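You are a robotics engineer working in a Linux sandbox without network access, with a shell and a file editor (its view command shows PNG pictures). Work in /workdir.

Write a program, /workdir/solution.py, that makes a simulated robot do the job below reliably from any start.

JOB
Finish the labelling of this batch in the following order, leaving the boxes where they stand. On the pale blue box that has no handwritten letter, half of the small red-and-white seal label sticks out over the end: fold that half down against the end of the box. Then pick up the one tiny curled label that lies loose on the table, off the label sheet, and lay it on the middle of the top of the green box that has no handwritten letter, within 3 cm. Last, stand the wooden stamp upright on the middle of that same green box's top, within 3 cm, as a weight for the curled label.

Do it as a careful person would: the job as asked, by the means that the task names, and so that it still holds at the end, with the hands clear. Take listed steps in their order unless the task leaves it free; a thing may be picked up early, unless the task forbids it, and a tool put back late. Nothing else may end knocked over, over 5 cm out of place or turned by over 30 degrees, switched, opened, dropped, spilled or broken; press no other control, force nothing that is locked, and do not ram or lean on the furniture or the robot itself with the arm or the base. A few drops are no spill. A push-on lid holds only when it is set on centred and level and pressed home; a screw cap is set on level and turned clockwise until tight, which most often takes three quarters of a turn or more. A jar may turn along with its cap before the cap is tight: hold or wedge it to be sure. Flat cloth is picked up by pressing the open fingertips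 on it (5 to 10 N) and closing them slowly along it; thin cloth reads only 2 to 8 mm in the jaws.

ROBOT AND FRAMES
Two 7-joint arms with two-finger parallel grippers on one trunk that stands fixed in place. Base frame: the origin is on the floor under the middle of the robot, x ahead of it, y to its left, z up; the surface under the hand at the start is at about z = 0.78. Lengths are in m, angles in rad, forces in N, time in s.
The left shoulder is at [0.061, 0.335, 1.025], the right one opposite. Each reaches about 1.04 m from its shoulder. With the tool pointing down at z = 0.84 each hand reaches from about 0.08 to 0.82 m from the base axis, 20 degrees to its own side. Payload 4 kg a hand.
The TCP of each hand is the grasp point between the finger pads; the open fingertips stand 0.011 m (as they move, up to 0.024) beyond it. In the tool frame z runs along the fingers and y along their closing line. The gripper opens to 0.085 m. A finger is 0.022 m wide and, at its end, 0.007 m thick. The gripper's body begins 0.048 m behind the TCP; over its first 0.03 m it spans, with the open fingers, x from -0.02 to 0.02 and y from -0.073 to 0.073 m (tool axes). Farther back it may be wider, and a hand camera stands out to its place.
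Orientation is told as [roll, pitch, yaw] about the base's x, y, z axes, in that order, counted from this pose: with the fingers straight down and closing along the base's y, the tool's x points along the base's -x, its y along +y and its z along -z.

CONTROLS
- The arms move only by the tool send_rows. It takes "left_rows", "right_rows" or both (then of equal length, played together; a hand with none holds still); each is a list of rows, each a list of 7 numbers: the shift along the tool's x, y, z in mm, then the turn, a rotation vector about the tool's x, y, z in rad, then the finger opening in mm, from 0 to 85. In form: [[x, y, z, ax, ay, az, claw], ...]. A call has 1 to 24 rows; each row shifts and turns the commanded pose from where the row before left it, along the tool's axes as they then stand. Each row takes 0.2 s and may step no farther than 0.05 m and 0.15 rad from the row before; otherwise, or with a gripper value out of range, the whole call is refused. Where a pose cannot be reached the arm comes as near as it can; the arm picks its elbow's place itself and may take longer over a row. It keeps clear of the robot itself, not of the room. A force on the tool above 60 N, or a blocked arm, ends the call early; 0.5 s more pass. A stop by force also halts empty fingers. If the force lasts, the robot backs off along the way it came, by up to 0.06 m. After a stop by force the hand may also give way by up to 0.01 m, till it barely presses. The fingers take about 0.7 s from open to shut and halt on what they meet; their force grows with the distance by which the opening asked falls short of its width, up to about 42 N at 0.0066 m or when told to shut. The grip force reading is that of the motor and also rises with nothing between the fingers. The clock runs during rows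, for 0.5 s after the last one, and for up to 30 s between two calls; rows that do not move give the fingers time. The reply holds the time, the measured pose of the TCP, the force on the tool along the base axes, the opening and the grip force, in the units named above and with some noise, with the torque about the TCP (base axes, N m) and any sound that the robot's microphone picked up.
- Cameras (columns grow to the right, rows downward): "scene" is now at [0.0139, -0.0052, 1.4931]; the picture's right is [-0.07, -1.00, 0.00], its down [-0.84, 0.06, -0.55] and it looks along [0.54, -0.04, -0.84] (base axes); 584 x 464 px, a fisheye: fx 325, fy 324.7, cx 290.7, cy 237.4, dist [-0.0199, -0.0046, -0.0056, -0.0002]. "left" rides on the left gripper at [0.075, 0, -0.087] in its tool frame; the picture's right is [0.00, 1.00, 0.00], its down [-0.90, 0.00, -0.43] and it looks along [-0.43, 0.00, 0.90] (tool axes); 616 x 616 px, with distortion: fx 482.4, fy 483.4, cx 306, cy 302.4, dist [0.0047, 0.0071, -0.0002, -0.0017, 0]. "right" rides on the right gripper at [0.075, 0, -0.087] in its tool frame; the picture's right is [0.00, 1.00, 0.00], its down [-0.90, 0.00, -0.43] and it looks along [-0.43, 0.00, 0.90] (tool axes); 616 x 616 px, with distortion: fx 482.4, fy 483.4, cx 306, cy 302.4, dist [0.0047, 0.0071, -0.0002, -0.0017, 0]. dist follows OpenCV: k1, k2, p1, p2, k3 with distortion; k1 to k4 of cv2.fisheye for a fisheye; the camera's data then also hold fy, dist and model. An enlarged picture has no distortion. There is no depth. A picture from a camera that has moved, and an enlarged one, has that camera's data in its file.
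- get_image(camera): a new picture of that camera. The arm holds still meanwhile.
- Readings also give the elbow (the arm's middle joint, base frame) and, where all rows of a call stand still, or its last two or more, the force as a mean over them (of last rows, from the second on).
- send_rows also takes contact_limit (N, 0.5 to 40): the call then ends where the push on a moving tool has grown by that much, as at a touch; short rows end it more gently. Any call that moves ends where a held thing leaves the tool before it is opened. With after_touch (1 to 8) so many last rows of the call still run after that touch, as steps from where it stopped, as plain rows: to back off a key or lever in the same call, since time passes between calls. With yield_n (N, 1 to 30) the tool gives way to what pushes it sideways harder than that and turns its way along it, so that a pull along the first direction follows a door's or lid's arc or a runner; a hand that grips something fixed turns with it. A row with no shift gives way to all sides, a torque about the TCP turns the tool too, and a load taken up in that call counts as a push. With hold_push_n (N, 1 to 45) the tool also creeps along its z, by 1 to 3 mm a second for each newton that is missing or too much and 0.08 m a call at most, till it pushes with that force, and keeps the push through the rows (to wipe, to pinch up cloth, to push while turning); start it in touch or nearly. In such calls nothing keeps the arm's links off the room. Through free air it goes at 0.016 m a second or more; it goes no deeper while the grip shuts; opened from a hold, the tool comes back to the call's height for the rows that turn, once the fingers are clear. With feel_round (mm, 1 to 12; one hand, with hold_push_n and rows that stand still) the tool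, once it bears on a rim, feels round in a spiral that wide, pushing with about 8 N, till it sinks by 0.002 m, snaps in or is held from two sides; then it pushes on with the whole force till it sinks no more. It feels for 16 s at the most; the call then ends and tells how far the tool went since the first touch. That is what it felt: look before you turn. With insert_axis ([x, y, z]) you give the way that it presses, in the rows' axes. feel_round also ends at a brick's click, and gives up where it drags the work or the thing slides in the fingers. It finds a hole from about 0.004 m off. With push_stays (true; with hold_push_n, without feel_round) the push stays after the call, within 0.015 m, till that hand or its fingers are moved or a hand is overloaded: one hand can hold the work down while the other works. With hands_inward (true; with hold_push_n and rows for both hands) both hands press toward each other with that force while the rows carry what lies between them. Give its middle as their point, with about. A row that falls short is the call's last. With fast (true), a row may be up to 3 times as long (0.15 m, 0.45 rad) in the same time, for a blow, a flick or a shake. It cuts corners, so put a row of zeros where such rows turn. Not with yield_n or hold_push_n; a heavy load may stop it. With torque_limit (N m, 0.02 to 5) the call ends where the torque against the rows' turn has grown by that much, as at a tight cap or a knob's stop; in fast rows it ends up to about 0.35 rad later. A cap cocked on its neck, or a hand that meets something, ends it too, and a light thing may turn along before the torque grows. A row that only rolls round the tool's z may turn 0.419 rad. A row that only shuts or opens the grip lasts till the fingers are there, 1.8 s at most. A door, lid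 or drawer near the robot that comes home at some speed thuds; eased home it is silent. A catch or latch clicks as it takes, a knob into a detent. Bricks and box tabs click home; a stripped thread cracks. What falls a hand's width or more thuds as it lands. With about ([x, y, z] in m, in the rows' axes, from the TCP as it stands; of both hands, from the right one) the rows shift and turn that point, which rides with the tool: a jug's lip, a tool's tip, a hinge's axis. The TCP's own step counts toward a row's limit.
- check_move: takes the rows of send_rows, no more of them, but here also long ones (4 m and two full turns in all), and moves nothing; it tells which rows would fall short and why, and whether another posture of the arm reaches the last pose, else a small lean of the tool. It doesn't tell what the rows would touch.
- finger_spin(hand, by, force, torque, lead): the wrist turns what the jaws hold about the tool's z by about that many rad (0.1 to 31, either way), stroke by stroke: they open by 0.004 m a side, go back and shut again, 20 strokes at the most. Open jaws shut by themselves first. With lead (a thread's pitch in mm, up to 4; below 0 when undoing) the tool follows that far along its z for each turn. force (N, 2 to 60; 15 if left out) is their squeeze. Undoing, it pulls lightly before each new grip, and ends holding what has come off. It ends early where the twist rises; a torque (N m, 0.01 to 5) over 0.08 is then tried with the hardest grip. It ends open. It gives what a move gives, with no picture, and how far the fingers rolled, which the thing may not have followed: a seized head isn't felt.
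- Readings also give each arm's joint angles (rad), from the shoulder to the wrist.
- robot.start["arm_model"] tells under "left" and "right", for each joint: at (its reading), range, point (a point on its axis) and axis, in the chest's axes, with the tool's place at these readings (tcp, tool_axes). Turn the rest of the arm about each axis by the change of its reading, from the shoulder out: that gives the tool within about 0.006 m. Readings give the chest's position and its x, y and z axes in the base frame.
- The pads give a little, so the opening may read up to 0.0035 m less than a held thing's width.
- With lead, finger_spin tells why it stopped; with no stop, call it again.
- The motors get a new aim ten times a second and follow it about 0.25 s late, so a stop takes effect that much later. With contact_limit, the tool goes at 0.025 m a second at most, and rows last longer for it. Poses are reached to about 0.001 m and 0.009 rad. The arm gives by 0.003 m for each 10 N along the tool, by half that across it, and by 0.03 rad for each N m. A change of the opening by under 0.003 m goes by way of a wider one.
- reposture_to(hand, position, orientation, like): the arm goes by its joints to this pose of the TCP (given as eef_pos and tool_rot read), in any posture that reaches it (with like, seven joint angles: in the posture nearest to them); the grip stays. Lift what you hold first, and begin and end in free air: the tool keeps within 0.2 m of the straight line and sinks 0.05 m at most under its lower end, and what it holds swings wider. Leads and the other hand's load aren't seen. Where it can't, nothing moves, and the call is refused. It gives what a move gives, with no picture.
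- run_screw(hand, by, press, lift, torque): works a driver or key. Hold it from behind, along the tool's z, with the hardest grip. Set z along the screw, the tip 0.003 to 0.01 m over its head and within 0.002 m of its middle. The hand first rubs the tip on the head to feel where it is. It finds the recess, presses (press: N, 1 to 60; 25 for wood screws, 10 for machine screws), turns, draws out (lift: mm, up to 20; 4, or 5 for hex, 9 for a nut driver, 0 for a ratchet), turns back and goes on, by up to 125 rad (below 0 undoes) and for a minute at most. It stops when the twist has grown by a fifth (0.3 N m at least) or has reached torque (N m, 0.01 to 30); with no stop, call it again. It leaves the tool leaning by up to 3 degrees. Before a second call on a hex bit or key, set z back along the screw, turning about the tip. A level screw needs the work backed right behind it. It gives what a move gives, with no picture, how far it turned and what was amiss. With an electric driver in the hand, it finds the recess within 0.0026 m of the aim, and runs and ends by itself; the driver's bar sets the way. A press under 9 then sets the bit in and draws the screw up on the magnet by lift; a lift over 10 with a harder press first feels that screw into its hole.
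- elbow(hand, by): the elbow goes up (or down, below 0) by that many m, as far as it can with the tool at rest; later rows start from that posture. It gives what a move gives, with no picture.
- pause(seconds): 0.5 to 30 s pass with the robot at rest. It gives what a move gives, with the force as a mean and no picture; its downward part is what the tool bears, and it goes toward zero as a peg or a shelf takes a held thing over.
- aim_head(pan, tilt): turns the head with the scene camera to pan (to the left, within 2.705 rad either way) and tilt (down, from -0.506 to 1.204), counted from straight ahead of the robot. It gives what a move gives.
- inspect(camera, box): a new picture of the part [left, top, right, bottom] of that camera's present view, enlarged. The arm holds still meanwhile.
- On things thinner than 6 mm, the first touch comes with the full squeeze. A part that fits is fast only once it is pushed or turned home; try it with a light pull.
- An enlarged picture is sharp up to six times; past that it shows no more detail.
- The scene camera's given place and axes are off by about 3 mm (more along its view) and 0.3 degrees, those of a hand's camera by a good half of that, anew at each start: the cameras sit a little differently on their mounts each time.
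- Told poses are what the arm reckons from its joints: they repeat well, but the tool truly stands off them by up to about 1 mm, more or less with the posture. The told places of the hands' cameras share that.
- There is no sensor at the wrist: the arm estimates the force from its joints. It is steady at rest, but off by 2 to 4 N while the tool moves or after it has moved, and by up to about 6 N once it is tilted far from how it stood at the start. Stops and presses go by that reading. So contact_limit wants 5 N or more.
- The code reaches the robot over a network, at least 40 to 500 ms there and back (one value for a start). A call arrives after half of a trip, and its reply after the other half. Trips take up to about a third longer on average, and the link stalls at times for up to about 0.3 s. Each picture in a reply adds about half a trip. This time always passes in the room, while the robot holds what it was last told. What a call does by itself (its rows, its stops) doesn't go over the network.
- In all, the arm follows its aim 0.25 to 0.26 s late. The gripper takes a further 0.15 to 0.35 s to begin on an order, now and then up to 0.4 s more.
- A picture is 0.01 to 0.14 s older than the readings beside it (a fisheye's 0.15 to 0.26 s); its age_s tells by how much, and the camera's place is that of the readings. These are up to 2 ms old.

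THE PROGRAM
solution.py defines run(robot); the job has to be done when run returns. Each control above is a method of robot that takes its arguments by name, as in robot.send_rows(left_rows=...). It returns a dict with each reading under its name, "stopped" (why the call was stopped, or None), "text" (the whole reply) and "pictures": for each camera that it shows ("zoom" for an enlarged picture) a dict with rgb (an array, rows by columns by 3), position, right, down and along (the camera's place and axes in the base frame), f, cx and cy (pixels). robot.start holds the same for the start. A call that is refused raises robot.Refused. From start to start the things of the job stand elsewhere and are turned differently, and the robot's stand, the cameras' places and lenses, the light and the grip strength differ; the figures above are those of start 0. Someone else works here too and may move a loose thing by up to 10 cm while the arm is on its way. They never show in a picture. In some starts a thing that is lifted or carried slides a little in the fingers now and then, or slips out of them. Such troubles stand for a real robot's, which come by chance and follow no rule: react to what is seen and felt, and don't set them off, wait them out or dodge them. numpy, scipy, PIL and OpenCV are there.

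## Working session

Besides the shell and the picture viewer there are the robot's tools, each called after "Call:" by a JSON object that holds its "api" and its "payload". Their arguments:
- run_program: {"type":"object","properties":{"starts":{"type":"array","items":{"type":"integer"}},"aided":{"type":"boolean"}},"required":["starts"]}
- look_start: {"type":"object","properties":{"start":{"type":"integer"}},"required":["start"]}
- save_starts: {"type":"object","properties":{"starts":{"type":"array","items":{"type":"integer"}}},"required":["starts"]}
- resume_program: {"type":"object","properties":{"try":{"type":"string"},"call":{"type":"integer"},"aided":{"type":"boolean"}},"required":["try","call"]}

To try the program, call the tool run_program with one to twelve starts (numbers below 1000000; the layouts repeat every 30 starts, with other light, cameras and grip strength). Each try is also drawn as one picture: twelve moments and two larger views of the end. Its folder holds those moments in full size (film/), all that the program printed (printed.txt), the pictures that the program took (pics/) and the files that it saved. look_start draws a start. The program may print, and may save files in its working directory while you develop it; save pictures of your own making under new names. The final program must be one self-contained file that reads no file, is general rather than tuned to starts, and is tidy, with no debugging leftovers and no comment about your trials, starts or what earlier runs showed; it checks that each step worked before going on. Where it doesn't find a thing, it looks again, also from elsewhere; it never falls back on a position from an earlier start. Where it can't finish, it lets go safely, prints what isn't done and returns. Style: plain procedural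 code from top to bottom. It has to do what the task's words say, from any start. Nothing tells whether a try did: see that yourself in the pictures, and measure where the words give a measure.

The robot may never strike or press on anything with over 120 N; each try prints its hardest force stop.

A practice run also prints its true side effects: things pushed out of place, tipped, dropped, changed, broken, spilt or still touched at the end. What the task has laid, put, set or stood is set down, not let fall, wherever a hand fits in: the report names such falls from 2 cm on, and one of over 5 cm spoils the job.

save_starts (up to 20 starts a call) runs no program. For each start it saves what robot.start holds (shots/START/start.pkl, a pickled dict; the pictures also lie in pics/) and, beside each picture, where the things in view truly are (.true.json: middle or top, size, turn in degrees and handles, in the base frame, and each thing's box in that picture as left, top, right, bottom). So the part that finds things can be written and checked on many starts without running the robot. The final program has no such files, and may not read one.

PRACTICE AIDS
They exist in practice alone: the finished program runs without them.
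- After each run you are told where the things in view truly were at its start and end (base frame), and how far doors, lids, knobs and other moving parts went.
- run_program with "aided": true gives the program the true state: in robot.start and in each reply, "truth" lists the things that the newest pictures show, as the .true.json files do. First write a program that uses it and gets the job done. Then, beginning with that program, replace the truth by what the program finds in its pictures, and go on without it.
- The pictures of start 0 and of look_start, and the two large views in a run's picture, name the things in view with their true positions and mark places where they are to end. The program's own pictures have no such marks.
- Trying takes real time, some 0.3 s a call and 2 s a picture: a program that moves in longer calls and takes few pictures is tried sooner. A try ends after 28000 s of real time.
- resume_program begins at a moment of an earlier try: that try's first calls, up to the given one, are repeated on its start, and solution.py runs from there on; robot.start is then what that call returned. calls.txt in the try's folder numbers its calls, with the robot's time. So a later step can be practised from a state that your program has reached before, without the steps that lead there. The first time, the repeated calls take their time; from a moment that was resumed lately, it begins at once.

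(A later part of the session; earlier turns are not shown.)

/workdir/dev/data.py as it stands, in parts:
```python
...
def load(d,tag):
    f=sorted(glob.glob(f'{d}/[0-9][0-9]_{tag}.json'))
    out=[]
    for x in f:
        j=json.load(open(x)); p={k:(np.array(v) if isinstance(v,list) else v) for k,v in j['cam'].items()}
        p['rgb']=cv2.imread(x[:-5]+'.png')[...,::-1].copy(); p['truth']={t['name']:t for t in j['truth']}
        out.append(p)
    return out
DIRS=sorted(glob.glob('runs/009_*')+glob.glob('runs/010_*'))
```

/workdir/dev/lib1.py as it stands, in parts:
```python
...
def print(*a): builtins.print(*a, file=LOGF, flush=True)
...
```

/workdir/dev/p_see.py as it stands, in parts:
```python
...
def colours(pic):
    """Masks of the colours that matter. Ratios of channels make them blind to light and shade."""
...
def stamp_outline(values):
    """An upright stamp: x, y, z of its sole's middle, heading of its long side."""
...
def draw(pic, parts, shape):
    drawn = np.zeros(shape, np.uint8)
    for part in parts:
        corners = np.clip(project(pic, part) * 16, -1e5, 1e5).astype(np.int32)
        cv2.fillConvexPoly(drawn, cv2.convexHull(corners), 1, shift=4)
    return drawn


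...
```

```bash
cd /workdir && cat dev/lib0.py dev/lib1.py dev/e5.py dev/data.py dev/mont.py
```

```text
import numpy as np, cv2
from scipy.spatial.transform import Rotation as Rot
DOWN = np.diag([-1., 1., -1.])
def orient(roll=0., pitch=0., yaw=0.):
    return Rot.from_euler('xyz', [roll, pitch, yaw]).as_matrix() @ DOWN
S = {}
def note(r):
    S['r'] = r
    return r
def pose(hand):
    r = S['r']
    return np.array(r[hand + '_eef_pos']), orient(*r[hand + '_tool_rot'])
def make_rows(p, R, p1, R1, claw, step=0.04, turn=0.12):
    rv = Rot.from_matrix(R.T @ R1).as_rotvec()
    n = max(1, int(np.ceil(max(np.linalg.norm(p1 - p) / step, np.linalg.norm(rv) / turn))))
    rows = []
    for i in range(n):
        Ri = R @ Rot.from_rotvec(rv * i / n).as_matrix()
        rows.append([float(v) for v in [*(Ri.T @ (p1 - p) / n * 1000), *(rv / n), claw]])
    return rows
def move(robot, hand, p1, R1, claw, step=0.04, turn=0.12, **kw):
    p, R = pose(hand)
    rows = make_rows(p, R, np.array(p1, float), R1, claw, step, turn)
    for i in range(0, len(rows), 24):
        r = note(robot.send_rows(**{hand + '_rows': rows[i:i + 24]}, **kw))
        if r['stopped']: break
    p, R = pose(hand)
    print(hand, 't', r['time_s'], 'at', p, 'err mm', np.round((p - p1) * 1000, 1), 'rot err', np.round(Rot.from_matrix(R1.T @ R).as_rotvec(), 3), 'F', r[hand + '_wrist_force'], 'w', r[hand + '_grip_width'], r[hand + '_grip_force'], r['stopped'], list(r['pictures']))
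    return r
def project(pic, P):
    d = np.asarray(P, float) - pic['position']
    x, y, z = d @ pic['right'], d @ pic['down'], d @ pic['along']
    if pic.get('model') == 'fisheye':
        r = np.hypot(x, y); th = np.arctan2(r, z); k = pic['dist']
        s = th * (1 + k[0] * th**2 + k[1] * th**4 + k[2] * th**6 + k[3] * th**8) / np.maximum(r, 1e-9)
        a, b = x * s, y * s
    else:
        a, b = x / z, y / z
    return np.stack([pic['cx'] + pic['f'] * a, pic['cy'] + pic.get('fy', pic['f']) * b], -1)
def zoom(robot, cam, P, half):
    pic = robot.get_image(camera=cam)['pictures'][cam]
    u, v = project(pic, P)
    r = robot.inspect(camera=cam, box=[int(u - half), int(v - half), int(u + half), int(v + half)])
    z = r['pictures']['zoom']
    print('zoom', {k: (v if k != 'rgb' else v.shape) for k, v in z.items()})
    return r
def thing(r, name):
    for t in r['truth'] if isinstance(r['truth'], list) else r['truth']['things']:
        if t['name'] == name: return t
LOGF = open('log.txt', 'w')
import builtins
def print(*a): builtins.print(*a, file=LOGF, flush=True)
C = {}
def sync(hand):
    C[hand] = pose(hand)
def go(robot, hand, p1, R1, claw, step=0.04, turn=0.12, settle=0, **kw):
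    if hand not in C: sync(hand)
    p, R = C[hand]
    p1 = np.array(p1, float)
    rows = make_rows(p, R, p1, R1, claw, step, turn) + [[0, 0, 0, 0, 0, 0, claw]] * settle
    for i in range(0, len(rows), 24):
        r = note(robot.send_rows(**{hand + '_rows': rows[i:i + 24]}, **kw))
        if r['stopped']: break
    C[hand] = (p1, R1)
    m, Rm = pose(hand)
    if r['stopped']:
        u = (p1 - p) / max(np.linalg.norm(p1 - p), 1e-9)
        C[hand] = (p + u * ((m - p) @ u), R1)
    if np.linalg.norm(m - C[hand][0]) > (.0015 if settle else .005): C[hand] = (m, C[hand][1])
    if Rot.from_matrix(Rm.T @ R1).magnitude() > .02: sync(hand)
    p, R = pose(hand)
    print(hand, 't', r['time_s'], 'at', p, 'err', np.round((p - p1) * 1000, 1), np.round(Rot.from_matrix(R1.T @ R).as_rotvec(), 3), 'F', r[hand + '_wrist_force'], 'w', r[hand + '_grip_width'], r[hand + '_grip_force'], r['stopped'])
    extra = [l for l in r['text'].split('\n') if not l.startswith(('time_s', 'left_', 'right_', 'chest', 'head', 'left joints', 'right joints'))]
    if extra and not r['stopped']: print('   ', extra)
    return r
def show(robot, cam, P, half, names):
    pic = robot.get_image(camera=cam)['pictures'][cam]
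    u, v = np.clip(project(pic, P), half, np.array(pic['rgb'].shape[1::-1]) - half)
    r = robot.inspect(camera=cam, box=[int(u - half), int(v - half), int(u + half), int(v + half)])
    for n in names:
        t = thing(r, n)
        print('   T', n, t and {k: t[k] for k in ('centre', 'now', 'yaw', 'tilt') if k in t})
import json
SH = {'left': np.array([.06, .333, 1.025]), 'right': np.array([.06, -.333, 1.025])}
UP = np.array([0, 0, 1.])
LOG = []
def az(hand, p): return np.arctan2(p[1] - SH[hand][1], p[0] - SH[hand][0])
def stretch(hand, p, R): return np.linalg.norm(p - .3095 * R[:, 2] - SH[hand])
def lean(hand, p, R):
    a = az(hand, p); ax = np.array([np.sin(a), -np.cos(a), 0])
    for t in np.arange(0, .9, .01):
        R1 = Rot.from_rotvec(ax * t).as_matrix() @ R
        if stretch(hand, p, R1) < .712: break
    return R1
def keep(tag, r):
    for c, p in r['pictures'].items():
        n = '%02d_%s' % (len(LOG), tag); LOG.append(n)
        cv2.imwrite(n + '.png', p['rgb'][..., ::-1])
        json.dump({'cam': {k: (v.tolist() if isinstance(v, np.ndarray) else v) for k, v in p.items() if k != 'rgb'}, 'truth': r['truth']}, open(n + '.json', 'w'))
    for t in r['truth']:
        if 'centre' in t or 'top' in t: T[t['name']] = t
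    return r
T = {}
def view(robot, hand, target, heading, pitch, dist, tag, half=None, claw=85):
    for pitch in np.arange(pitch, -1, -.03):
        R = orient(0, pitch, heading)
        p = target - dist * (R @ [-.43, 0, .903]) - R @ [.075, 0, -.087]
        if stretch(hand, p, R) < .712: break
    go(robot, hand, p, R, claw, settle=1)
    snap(robot, hand, target, tag, half)
def snap(robot, cam, target, tag, half):
    pic = keep(tag, robot.get_image(camera=cam))['pictures'][cam]
    if half:
        u, v = np.clip(project(pic, target), half, np.array(pic['rgb'].shape[1::-1]) - half)
        keep(tag + 'z', robot.inspect(camera=cam, box=[int(u - half), int(v - half), int(u + half), int(v + half)]))
def park(robot, hand):
    go(robot, hand, [.36, .48 if hand == 'left' else -.48, 1.1], orient(0, 0, .5 if hand == 'left' else -.5), 85)
def tell(*names):
    for n in names:
        t = T.get(n); print('   T', n, t and {k: t[k] for k in ('centre', 'top', 'now', 'yaw', 'tilt') if k in t})
def run(robot):
    r = note(robot.start)
    for t in r['truth']: T[t['name']] = t
    G, L, ST = 'face of the half-sealed charger box', 'curled stray label', 'rubber stamp'
    tell(L, ST)
    g = np.array(T[G]['top']); seal = np.array([g[0] + .09, g[1] - .301, .903])
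    park(robot, 'left'); park(robot, 'right')
    note(robot.aim_head(pan=0., tilt=.85))
    keep('scene', robot.get_image(camera='scene'))
    for u in (130, 240, 350):
        keep('tile', robot.inspect(camera='scene', box=[u, 130, u + 130, 260]))
    view(robot, 'right', seal + [0, .04, -.01], -.3, -.3, .3, 'sealfar', 130)
    view(robot, 'right', seal, -.4, -.45, .18, 'sealA', 55)
    view(robot, 'right', seal, .45, -.45, .18, 'sealB', 55)
    R = orient(0, -.45, .087); f = np.array([np.cos(.087), np.sin(.087), 0]); edge = R @ [0.011, 0, 0.024]
    go(robot, 'right', seal - .025 * f + .03 * UP - edge, R, 0)
    go(robot, 'right', seal - .02 * f + .003 * UP - edge, R, 0, step=.015, settle=1)
    go(robot, 'right', seal + .005 * f + .003 * UP - edge, R, 0, step=.005, contact_limit=6)
    go(robot, 'right', seal + .005 * f - .005 * UP - edge, R, 0, step=.001, contact_limit=5)
    note(robot.pause(seconds=1.))
    go(robot, 'right', seal + .04 * UP - edge, R, 0, step=.02)
    view(robot, 'right', seal, .45, -.45, .18, 'sealdone', 55)
    tell('seal end of the loosely sealed speaker box', L, ST)
    go(robot, 'right', C['right'][0] + [-.1, 0, .08], C['right'][1], 85); park(robot, 'right')
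    g = np.array(T[G]['top'])
    view(robot, 'left', g, az('left', g) + .2, 0, .3, 'green')
    tell(L, ST)
    for k in range(3):
        lab = np.array(T[L]['centre'])
        view(robot, 'left', lab, az('left', lab) + .2, 0, .21, 'labA', 55)
        view(robot, 'left', lab, az('left', lab) + 1.2, 0, .21, 'labB', 55)
        tell(L, ST)
        lab = np.array(T[L]['centre']); yaw = np.radians(T[L]['yaw'])
        d = np.array([np.sin(yaw), -np.cos(yaw), 0]); hinge = lab + .0045 * d
        R = orient(0, 0, yaw)
        go(robot, 'left', hinge + .1 * UP, lean('left', hinge + .1 * UP, R), 28, settle=1)
        snap(robot, 'left', hinge, 'labC', 55)
        if np.linalg.norm(np.array(T[L]['centre']) - lab) < .003: break
    R1 = lean('left', hinge + .035 * UP, R); tip = R1[:, 2] * .024
    go(robot, 'left', hinge + .01 * UP - tip, R1, 28, step=.02, settle=1)
    go(robot, 'left', hinge - .005 * UP - tip, R1, 28, step=.002, contact_limit=5)
    p = C['left'][0] + .001 * UP; print('   tip height', (p + tip)[2])
    go(robot, 'left', p, R1, 28, settle=1)
    go(robot, 'left', p, R1, 0, settle=2)
    go(robot, 'left', p + .06 * UP, lean('left', p + .06 * UP, R), 0, step=.01)
    snap(robot, 'left', p + .06 * UP + tip, 'held', 100); tell(L, L + ' end')
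    h = (p + tip)[2] - .78
    R2 = lean('left', g + .05 * UP, R); tip = R2[:, 2] * .024
    go(robot, 'left', g + .025 * UP - tip, R2, 0, step=.02)
    go(robot, 'left', g + (h + .002) * UP - tip, R2, 0, step=.004, settle=1, contact_limit=5)
    snap(robot, 'left', g, 'down', None); tell(L, G)
    go(robot, 'left', *C['left'], 6, settle=2)
    snap(robot, 'left', g, 'open1', None); tell(L, G)
    go(robot, 'left', C['left'][0] + .002 * UP, R2, 24, settle=2)
    snap(robot, 'left', g, 'open2', None); tell(L, G)
    go(robot, 'left', g + .09 * UP, lean('left', g + .09 * UP, R), 24, step=.015)
    snap(robot, 'left', g, 'laid', 80); tell(L, L + ' end', ST)
    view(robot, 'left', g, az('left', g) + .2, 0, .21, 'laidA', 80)
    park(robot, 'left')
    snap(robot, 'scene', np.array(T[ST]['centre']), 'stampscene', 50); tell(ST)
    for k in range(3):
        st = np.array(T[ST]['centre']) + [0, 0, .022]
        best = None
        for hand in ('left', 'right'):
            y1 = np.clip(az(hand, st), -.2, .3); y2 = az(hand, g)
            for pitch in np.arange(-.25, -.9, -.02):
                if max(stretch(hand, st + .06 * UP, orient(0, pitch, y1)), stretch(hand, g + .09 * UP, orient(0, pitch, y2))) < .712: break
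            cost = -pitch + .1 * np.linalg.norm(st - SH[hand])
            if best is None or cost < best[0]: best = (cost, hand, pitch, y1, y2)
        _, hand, pitch, y1, y2 = best; print(best)
        R = orient(0, pitch, y1); R2 = orient(0, pitch, y2); grip = st - .005 * R[:, 2]
        go(robot, hand, grip - .2 * R[:, 2], R, 60); snap(robot, hand, st, 'stampfar', None); tell(ST)
        go(robot, hand, grip - .075 * R[:, 2], R, 60, settle=1); snap(robot, hand, st, 'stampnear', None); tell(ST)
        if np.linalg.norm(np.array(T[ST]['centre']) + [0, 0, .022] - st) < .003: break
        go(robot, hand, grip - .2 * R[:, 2], R, 60); park(robot, hand)
    go(robot, hand, grip, R, 60, step=.015, settle=1)
    go(robot, hand, grip, R, 0, settle=2)
    go(robot, hand, grip + .05 * UP, R, 0, step=.015); snap(robot, hand, st, 'stampheld', None); tell(ST)
    top = np.array(T[L]['centre']) + .007 * d + .061 * UP - .005 * R2[:, 2]
    go(robot, hand, top + .014 * UP - .012 * d, R2, 0, step=.02); snap(robot, hand, st, 'stampover', None); tell(ST)
    go(robot, hand, top + .002 * UP, R2, 0, step=.003, contact_limit=8)
    go(robot, hand, top - .006 * UP, R2, 0, step=.002, contact_limit=6)
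    go(robot, hand, *C[hand], 60, settle=3)
    go(robot, hand, C[hand][0] - .09 * R2[:, 2], R2, 60, step=.02)
    snap(robot, hand, st, 'stampdone', None); tell(L, L + ' end', ST); print(g)
    park(robot, hand)
    snap(robot, 'scene', g, 'end', 50)
import json,glob,cv2,numpy as np
def load(d,tag):
    f=sorted(glob.glob(f'{d}/[0-9][0-9]_{tag}.json'))
    out=[]
    for x in f:
        j=json.load(open(x)); p={k:(np.array(v) if isinstance(v,list) else v) for k,v in j['cam'].items()}
        p['rgb']=cv2.imread(x[:-5]+'.png')[...,::-1].copy(); p['truth']={t['name']:t for t in j['truth']}
        out.append(p)
    return out
DIRS=sorted(glob.glob('runs/009_*')+glob.glob('runs/010_*'))
import sys,cv2,numpy as np,os
out=sys.argv[1]; cols=int(sys.argv[2]); sz=int(sys.argv[3]); fs=sys.argv[4:]
ims=[]
for f in fs:
    im=cv2.imread(f); h,w=im.shape[:2]; s=sz/max(h,w)
    im=cv2.resize(im,None,fx=s,fy=s,interpolation=cv2.INTER_AREA)
    c=np.zeros((sz,sz,3),np.uint8); c[:im.shape[0],:im.shape[1]]=im[:sz,:sz]
    parts=f.split('/')
    cv2.putText(c,(parts[1] if len(parts)>2 else '')+' '+os.path.basename(f)[:-4],(4,14),0,.45,(0,255,255),1)
    ims.append(c)
while len(ims)%cols: ims.append(ims[0]*0)
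cv2.imwrite(out,np.vstack([np.hstack(ims[i:i+cols]) for i in range(0,len(ims),cols)]))
```

View /workdir/start0/pics/000_scene.png

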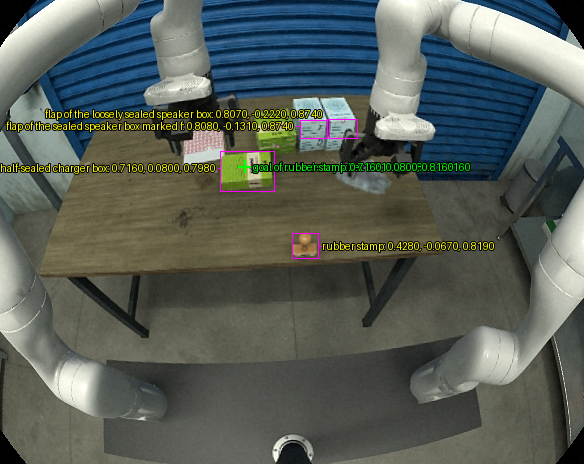

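```bash
cd /workdir && ls runs/010_start36 && python3 dev/mont.py v/a.png 4 400 runs/010_start36/0[0-9]_*.png runs/010_start36/1[0-1]_*.png && cat shots/0/pics/000_scene.true.json | python3 -c "
import json,sys
j=json.load(sys.stdin)
for t in (j if isinstance(j,list) else j['things']): print(t)
"
```

```text
00_scene.json
00_scene.png
01_tile.json
01_tile.png
02_tile.json
02_tile.png
03_tile.json
03_tile.png
04_sealfar.json
04_sealfar.png
05_sealfarz.json
05_sealfarz.png
06_sealA.json
06_sealA.png
07_sealAz.json
07_sealAz.png
08_sealB.json
08_sealB.png
09_sealBz.json
09_sealBz.png
10_sealdone.json
10_sealdone.png
11_sealdonez.json
11_sealdonez.png
12_green.json
12_green.png
13_labA.json
13_labA.png
14_labAz.json
14_labAz.png
15_labB.json
15_labB.png
16_labBz.json
16_labBz.png
17_labC.json
17_labC.png
18_labCz.json
18_labCz.png
19_held.json
19_held.png
20_heldz.json
20_heldz.png
21_down.json
21_down.png
22_open1.json
22_open1.png
23_open2.json
23_open2.png
24_laid.json
24_laid.png
25_laidz.json
25_laidz.png
26_laidA.json
26_laidA.png
27_laidAz.json
27_laidAz.png
28_stampscene.json
28_stampscene.png
29_stampscenez.json
29_stampscenez.png
30_stampfar.json
30_stampfar.png
31_stampnear.json
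31_stampnear.png
32_stampheld.json
32_stampheld.png
33_stampover.json
33_stampover.png
34_stampdone.json
34_stampdone.png
35_end.json
35_end.png
36_endz.json
36_endz.png
calls.txt
film
film.png
log.txt
pics
printed.txt
solution.py
{'name': 'curled stray label', 'centre': [0.738, 0.179, 0.78], 'size': [0.012, 0.009, 0.0], 'yaw': 115.0, 'tilt': 0, 'foot_top_z': [0.78, 0.78]}
{'name': 'face of the half-sealed charger box', 'top': [0.716, 0.08, 0.816], 'size': [0.109, 0.143], 'yaw': 2.0}
{'name': 'rubber stamp', 'centre': [0.428, -0.067, 0.819], 'size': [0.062, 0.032, 0.078], 'yaw': -90.0, 'tilt': 0, 'foot_top_z': [0.78, 0.858], 'handles': [[0.428, -0.067, 0.841]], 'box': [292, 233, 318, 258]}
{'name': 'half-sealed charger box', 'centre': [0.716, 0.08, 0.798], 'size': [0.117, 0.151, 0.035], 'yaw': 2.0, 'tilt': 0, 'foot_top_z': [0.78, 0.816], 'box': [220, 151, 274, 191]}
{'name': 'flap of the loosely sealed speaker box', 'centre': [0.807, -0.222, 0.874], 'handles': [[0.806, -0.222, 0.9]], 'moves': 'turns', 'axis': [0.09, -1.0, 0.0], 'pivot': [0.806, -0.222, 0.842], 'now': -0.0, 'shut_open': [0.0, 70.0], 'box': [329, 119, 357, 138]}
{'name': 'flap of the sealed speaker box marked f', 'centre': [0.808, -0.131, 0.874], 'handles': [[0.807, -0.131, 0.9]], 'moves': 'turns', 'axis': [0.08, -1.0, 0.0], 'pivot': [0.807, -0.131, 0.842], 'now': -0.0, 'shut_open': [0.0, 70.0], 'box': [300, 120, 327, 138]}
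{'name': 'flap of the half-sealed charger box', 'centre': [0.719, 0.006, 0.797], 'handles': [[0.719, 0.005, 0.783]], 'moves': 'turns', 'axis': [-1.0, -0.03, 0.0], 'pivot': [0.719, 0.005, 0.815], 'now': 0.0, 'shut_open': [0.0, 70.0]}
```

View /workdir/v/a.png

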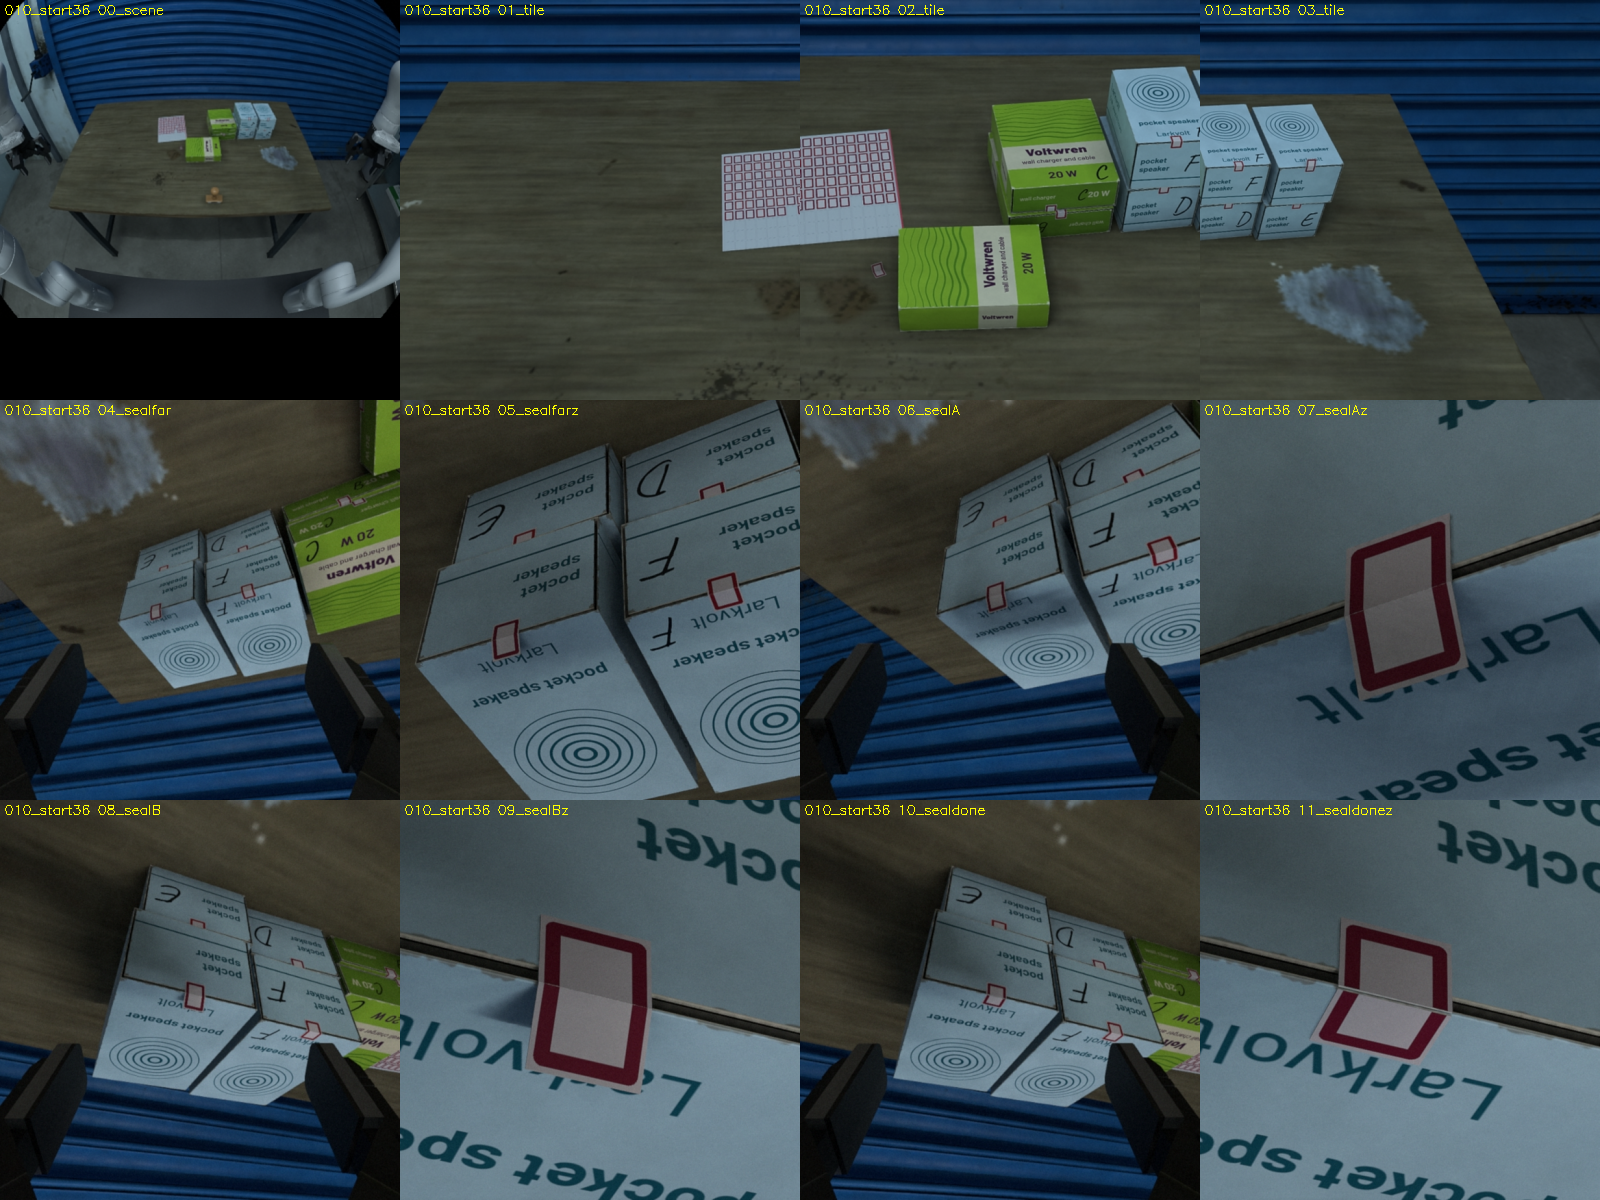

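```bash
cd /workdir && d=runs/010_start36; python3 dev/mont.py v/a.png 4 400 $d/12_green.png $d/13_labA.png $d/14_labAz.png $d/16_labBz.png $d/18_labCz.png $d/20_heldz.png $d/25_laidz.png $d/27_laidAz.png $d/29_stampscenez.png $d/30_stampfar.png $d/31_stampnear.png $d/34_stampdone.png
```

```text
(no output)
```

View /workdir/v/a.png

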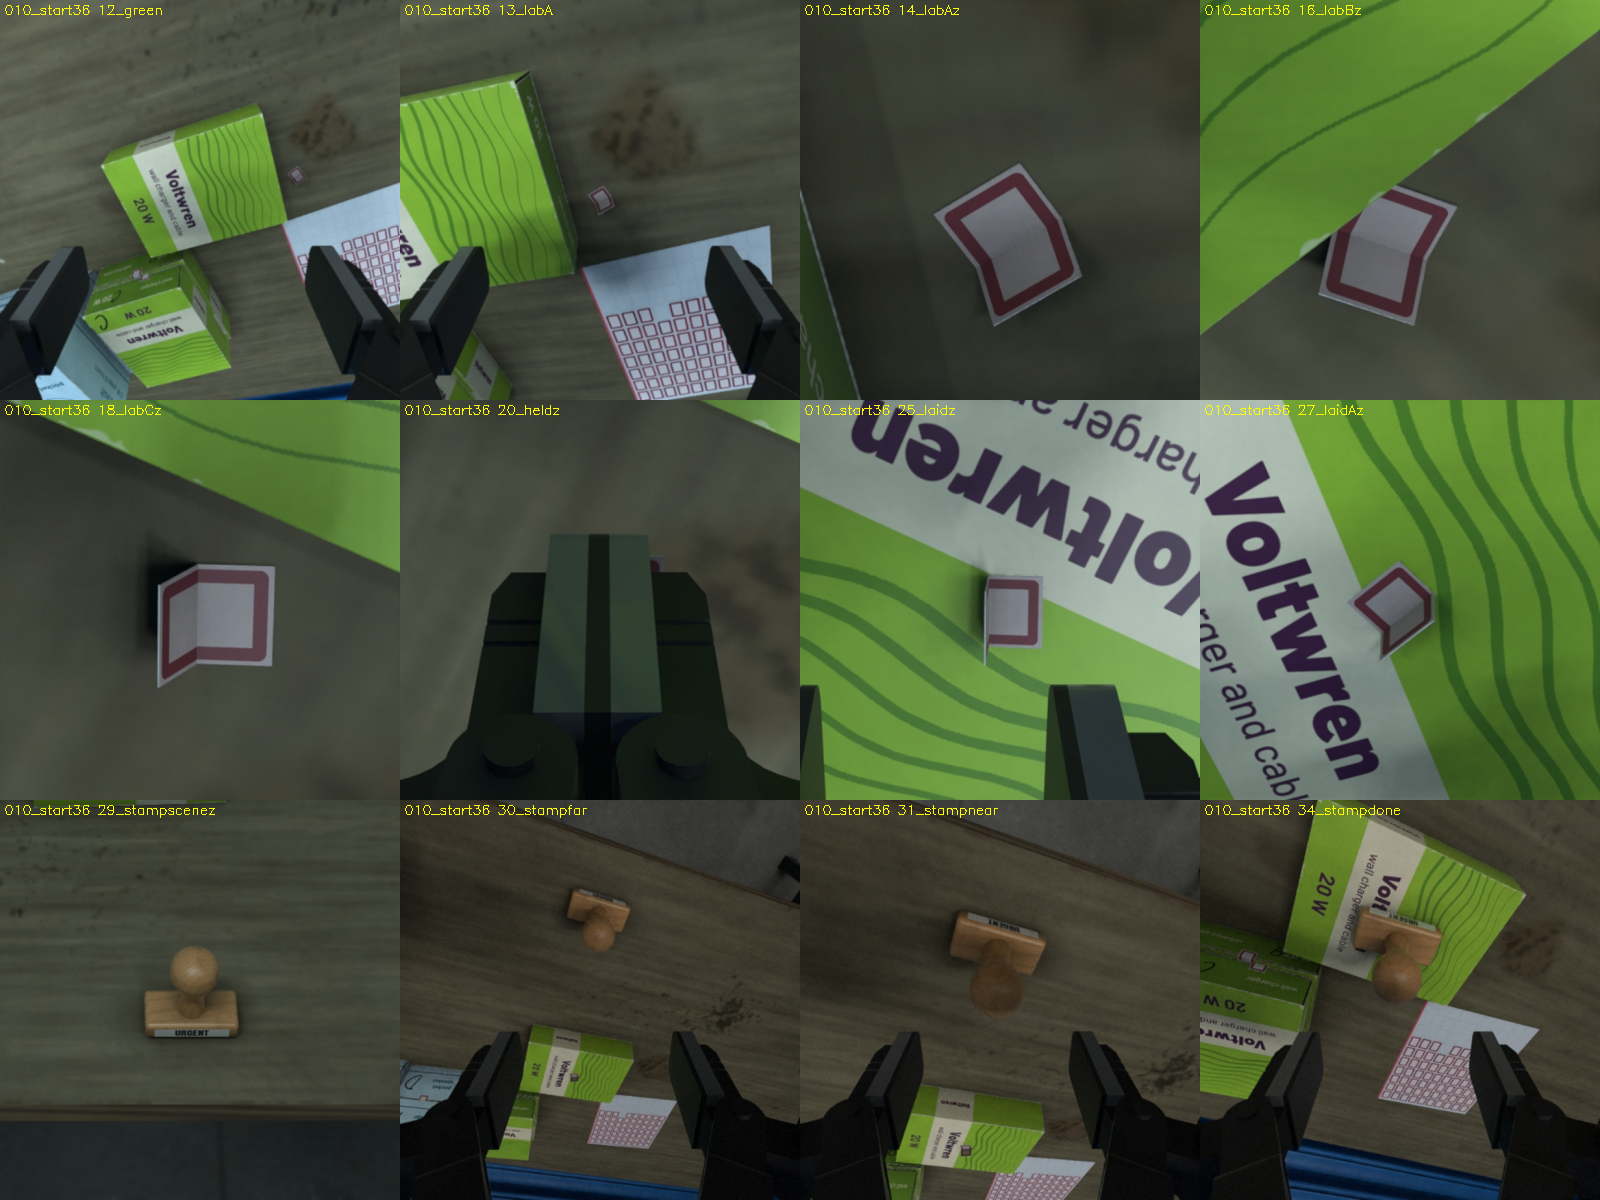

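```bash
cd /workdir && cat > dev/t1.py <<'EOF'
import sys; sys.path.insert(0,'dev')
exec(open('dev/p_head.py').read()+open('dev/p_see.py').read())
from data import *
for d in DIRS:
  for tag in ('stampscenez','stampfar','stampnear'):
    ps=load(d,tag)
    if not ps: continue
    p=ps[-1]; t=p['truth'].get('rubber stamp')
    if not t: continue
    v=np.array([*t['centre'][:2],.78,np.radians(t['yaw'])])
    m=draw(p,stamp_outline(v),p['rgb'].shape[:2])
    me=cv2.erode(m,np.ones((9,9),np.uint8))>0
    rgb = cv2.GaussianBlur(p["rgb"].astype(np.float32), (0, 0), 0.8) + 4
    red, blue = np.log(rgb[..., 0] / rgb[..., 1]), np.log(rgb[..., 2] / rgb[..., 1])
    tb=colours(p)['table']&(m==0)
    r0,b0=np.median(red[tb]),np.median(blue[tb])
    if me.sum()<10: continue
    print(d[5:],tag[5:9],'table %.2f %.2f'%(r0,b0),'share %.2f'%tb.mean(),'tab hi',np.round(np.percentile(red[tb]-r0,[99,99.9]),2),'stamp red',np.round(np.percentile(red[me]-r0,[10,25,50,90]),2),'blue',np.round(np.percentile(blue[me]-b0,[10,50,75,90]),2))
EOF
python3 dev/t1.py
```

```text
009_start2 scen table -0.00 -0.23 share 0.54 tab hi [0.03 0.14] stamp red [-0.02  0.16  0.2   0.25] blue [-0.25 -0.18 -0.07  0.15]
009_start2 far table -0.01 -0.22 share 0.37 tab hi [0.05 0.17] stamp red [0.16 0.19 0.22 0.25] blue [-0.24 -0.19 -0.15 -0.08]
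009_start2 near table -0.01 -0.22 share 0.43 tab hi [0.05 0.2 ] stamp red [0.04 0.18 0.22 0.26] blue [-0.25 -0.19 -0.13  0.02]
009_start28 scen table -0.04 -0.19 share 0.55 tab hi [0.05 0.24] stamp red [-0.06  0.02  0.2   0.24] blue [-0.23 -0.16  0.    0.14]
009_start28 far table -0.02 -0.22 share 0.42 tab hi [0.03 0.09] stamp red [0.16 0.19 0.22 0.24] blue [-0.22 -0.19 -0.14 -0.07]
009_start28 near table -0.02 -0.21 share 0.43 tab hi [0.03 0.12] stamp red [0.08 0.18 0.22 0.25] blue [-0.23 -0.18 -0.12 -0.01]
009_start5 scen table -0.04 -0.17 share 0.72 tab hi [0.09 0.19] stamp red [0.02 0.18 0.21 0.25] blue [-0.24 -0.19 -0.12  0.  ]
009_start5 far table -0.03 -0.15 share 0.61 tab hi [0.04 0.09] stamp red [0.15 0.19 0.21 0.24] blue [-0.23 -0.19 -0.14 -0.05]
009_start5 near table -0.04 -0.15 share 0.70 tab hi [0.03 0.09] stamp red [0.1  0.18 0.21 0.24] blue [-0.23 -0.18 -0.13 -0.02]
010_start108 scen table -0.03 -0.15 share 0.79 tab hi [0.04 0.2 ] stamp red [0.01 0.13 0.21 0.25] blue [-0.24 -0.18 -0.06  0.08]
010_start108 far table -0.04 -0.18 share 0.55 tab hi [0.05 0.1 ] stamp red [0.17 0.2  0.22 0.25] blue [-0.24 -0.19 -0.15 -0.07]
010_start108 near table -0.05 -0.18 share 0.64 tab hi [0.04 0.08] stamp red [0.12 0.18 0.22 0.25] blue [-0.25 -0.18 -0.12 -0.03]
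010_start36 scen table -0.05 -0.18 share 0.76 tab hi [0.1  0.21] stamp red [-0.    0.18  0.22  0.25] blue [-0.23 -0.18 -0.1   0.07]
010_start36 far table 0.06 -0.23 share 0.65 tab hi [0.08 0.11] stamp red [0.17 0.2  0.22 0.25] blue [-0.24 -0.19 -0.15 -0.07]
010_start36 near table 0.05 -0.23 share 0.68 tab hi [0.08 0.11] stamp red [0.14 0.18 0.21 0.24] blue [-0.26 -0.18 -0.13 -0.04]
010_start37 scen table 0.03 -0.26 share 0.88 tab hi [0.08 0.09] stamp red [0.14 0.18 0.2  0.23] blue [-0.22 -0.19 -0.16 -0.06]
010_start37 far table 0.03 -0.22 share 0.64 tab hi [0.05 0.1 ] stamp red [0.08 0.18 0.21 0.24] blue [-0.23 -0.18 -0.14 -0.01]
010_start37 near table 0.03 -0.22 share 0.70 tab hi [0.04 0.1 ] stamp red [0.03 0.16 0.2  0.23] blue [-0.23 -0.16 -0.1  -0.01]
010_start40 scen table 0.01 -0.25 share 0.54 tab hi [0.04 0.13] stamp red [-0.01  0.16  0.21  0.25] blue [-0.26 -0.17 -0.1  -0.01]
010_start40 far table -0.04 -0.24 share 0.44 tab hi [0.04 0.16] stamp red [0.17 0.2  0.23 0.25] blue [-0.24 -0.19 -0.15 -0.09]
010_start40 near table -0.03 -0.24 share 0.43 tab hi [0.04 0.21] stamp red [0.08 0.18 0.22 0.25] blue [-0.24 -0.19 -0.12 -0.03]
010_start46 scen table 0.02 -0.22 share 0.59 tab hi [0.04 0.13] stamp red [0.03 0.17 0.2  0.25] blue [-0.25 -0.19 -0.13 -0.03]
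010_start46 far table 0.04 -0.28 share 0.52 tab hi [0.04 0.09] stamp red [0.16 0.2  0.21 0.25] blue [-0.24 -0.2  -0.17 -0.07]
010_start46 near table 0.04 -0.28 share 0.64 tab hi [0.04 0.11] stamp red [0.1  0.18 0.22 0.25] blue [-0.25 -0.19 -0.13 -0.02]
010_start50 scen table 0.02 -0.22 share 0.68 tab hi [0.04 0.15] stamp red [0.01 0.15 0.21 0.25] blue [-0.24 -0.19 -0.05  0.09]
010_start50 far table 0.03 -0.24 share 0.52 tab hi [0.03 0.1 ] stamp red [0.15 0.2  0.22 0.25] blue [-0.23 -0.19 -0.15 -0.06]
010_start50 near table 0.03 -0.24 share 0.60 tab hi [0.03 0.12] stamp red [0.12 0.2  0.23 0.25] blue [-0.24 -0.19 -0.15 -0.04]
010_start54 scen table 0.03 -0.27 share 0.91 tab hi [0.05 0.08] stamp red [0.14 0.19 0.21 0.24] blue [-0.23 -0.18 -0.15 -0.04]
010_start54 far table 0.01 -0.22 share 0.65 tab hi [0.05 0.09] stamp red [0.16 0.2  0.22 0.24] blue [-0.23 -0.18 -0.15 -0.07]
010_start54 near table 0.01 -0.22 share 0.75 tab hi [0.06 0.1 ] stamp red [0.11 0.19 0.21 0.24] blue [-0.24 -0.18 -0.13 -0.03]
010_start63 scen table 0.05 -0.25 share 0.76 tab hi [0.07 0.1 ] stamp red [0.06 0.17 0.19 0.24] blue [-0.24 -0.19 -0.15 -0.05]
010_start63 far table 0.04 -0.25 share 0.64 tab hi [0.06 0.1 ] stamp red [0.16 0.2  0.22 0.25] blue [-0.24 -0.19 -0.16 -0.08]
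010_start63 near table 0.03 -0.25 share 0.73 tab hi [0.07 0.11] stamp red [0.1  0.19 0.22 0.25] blue [-0.25 -0.18 -0.13 -0.05]
010_start72 scen table 0.02 -0.19 share 0.82 tab hi [0.03 0.1 ] stamp red [0.01 0.18 0.2  0.25] blue [-0.24 -0.19 -0.12 -0.01]
010_start72 far table 0.01 -0.20 share 0.58 tab hi [0.03 0.06] stamp red [0.15 0.19 0.21 0.24] blue [-0.23 -0.19 -0.15 -0.06]
010_start72 near table 0.01 -0.20 share 0.62 tab hi [0.03 0.04] stamp red [0.1  0.17 0.2  0.24] blue [-0.24 -0.18 -0.12 -0.01]
```

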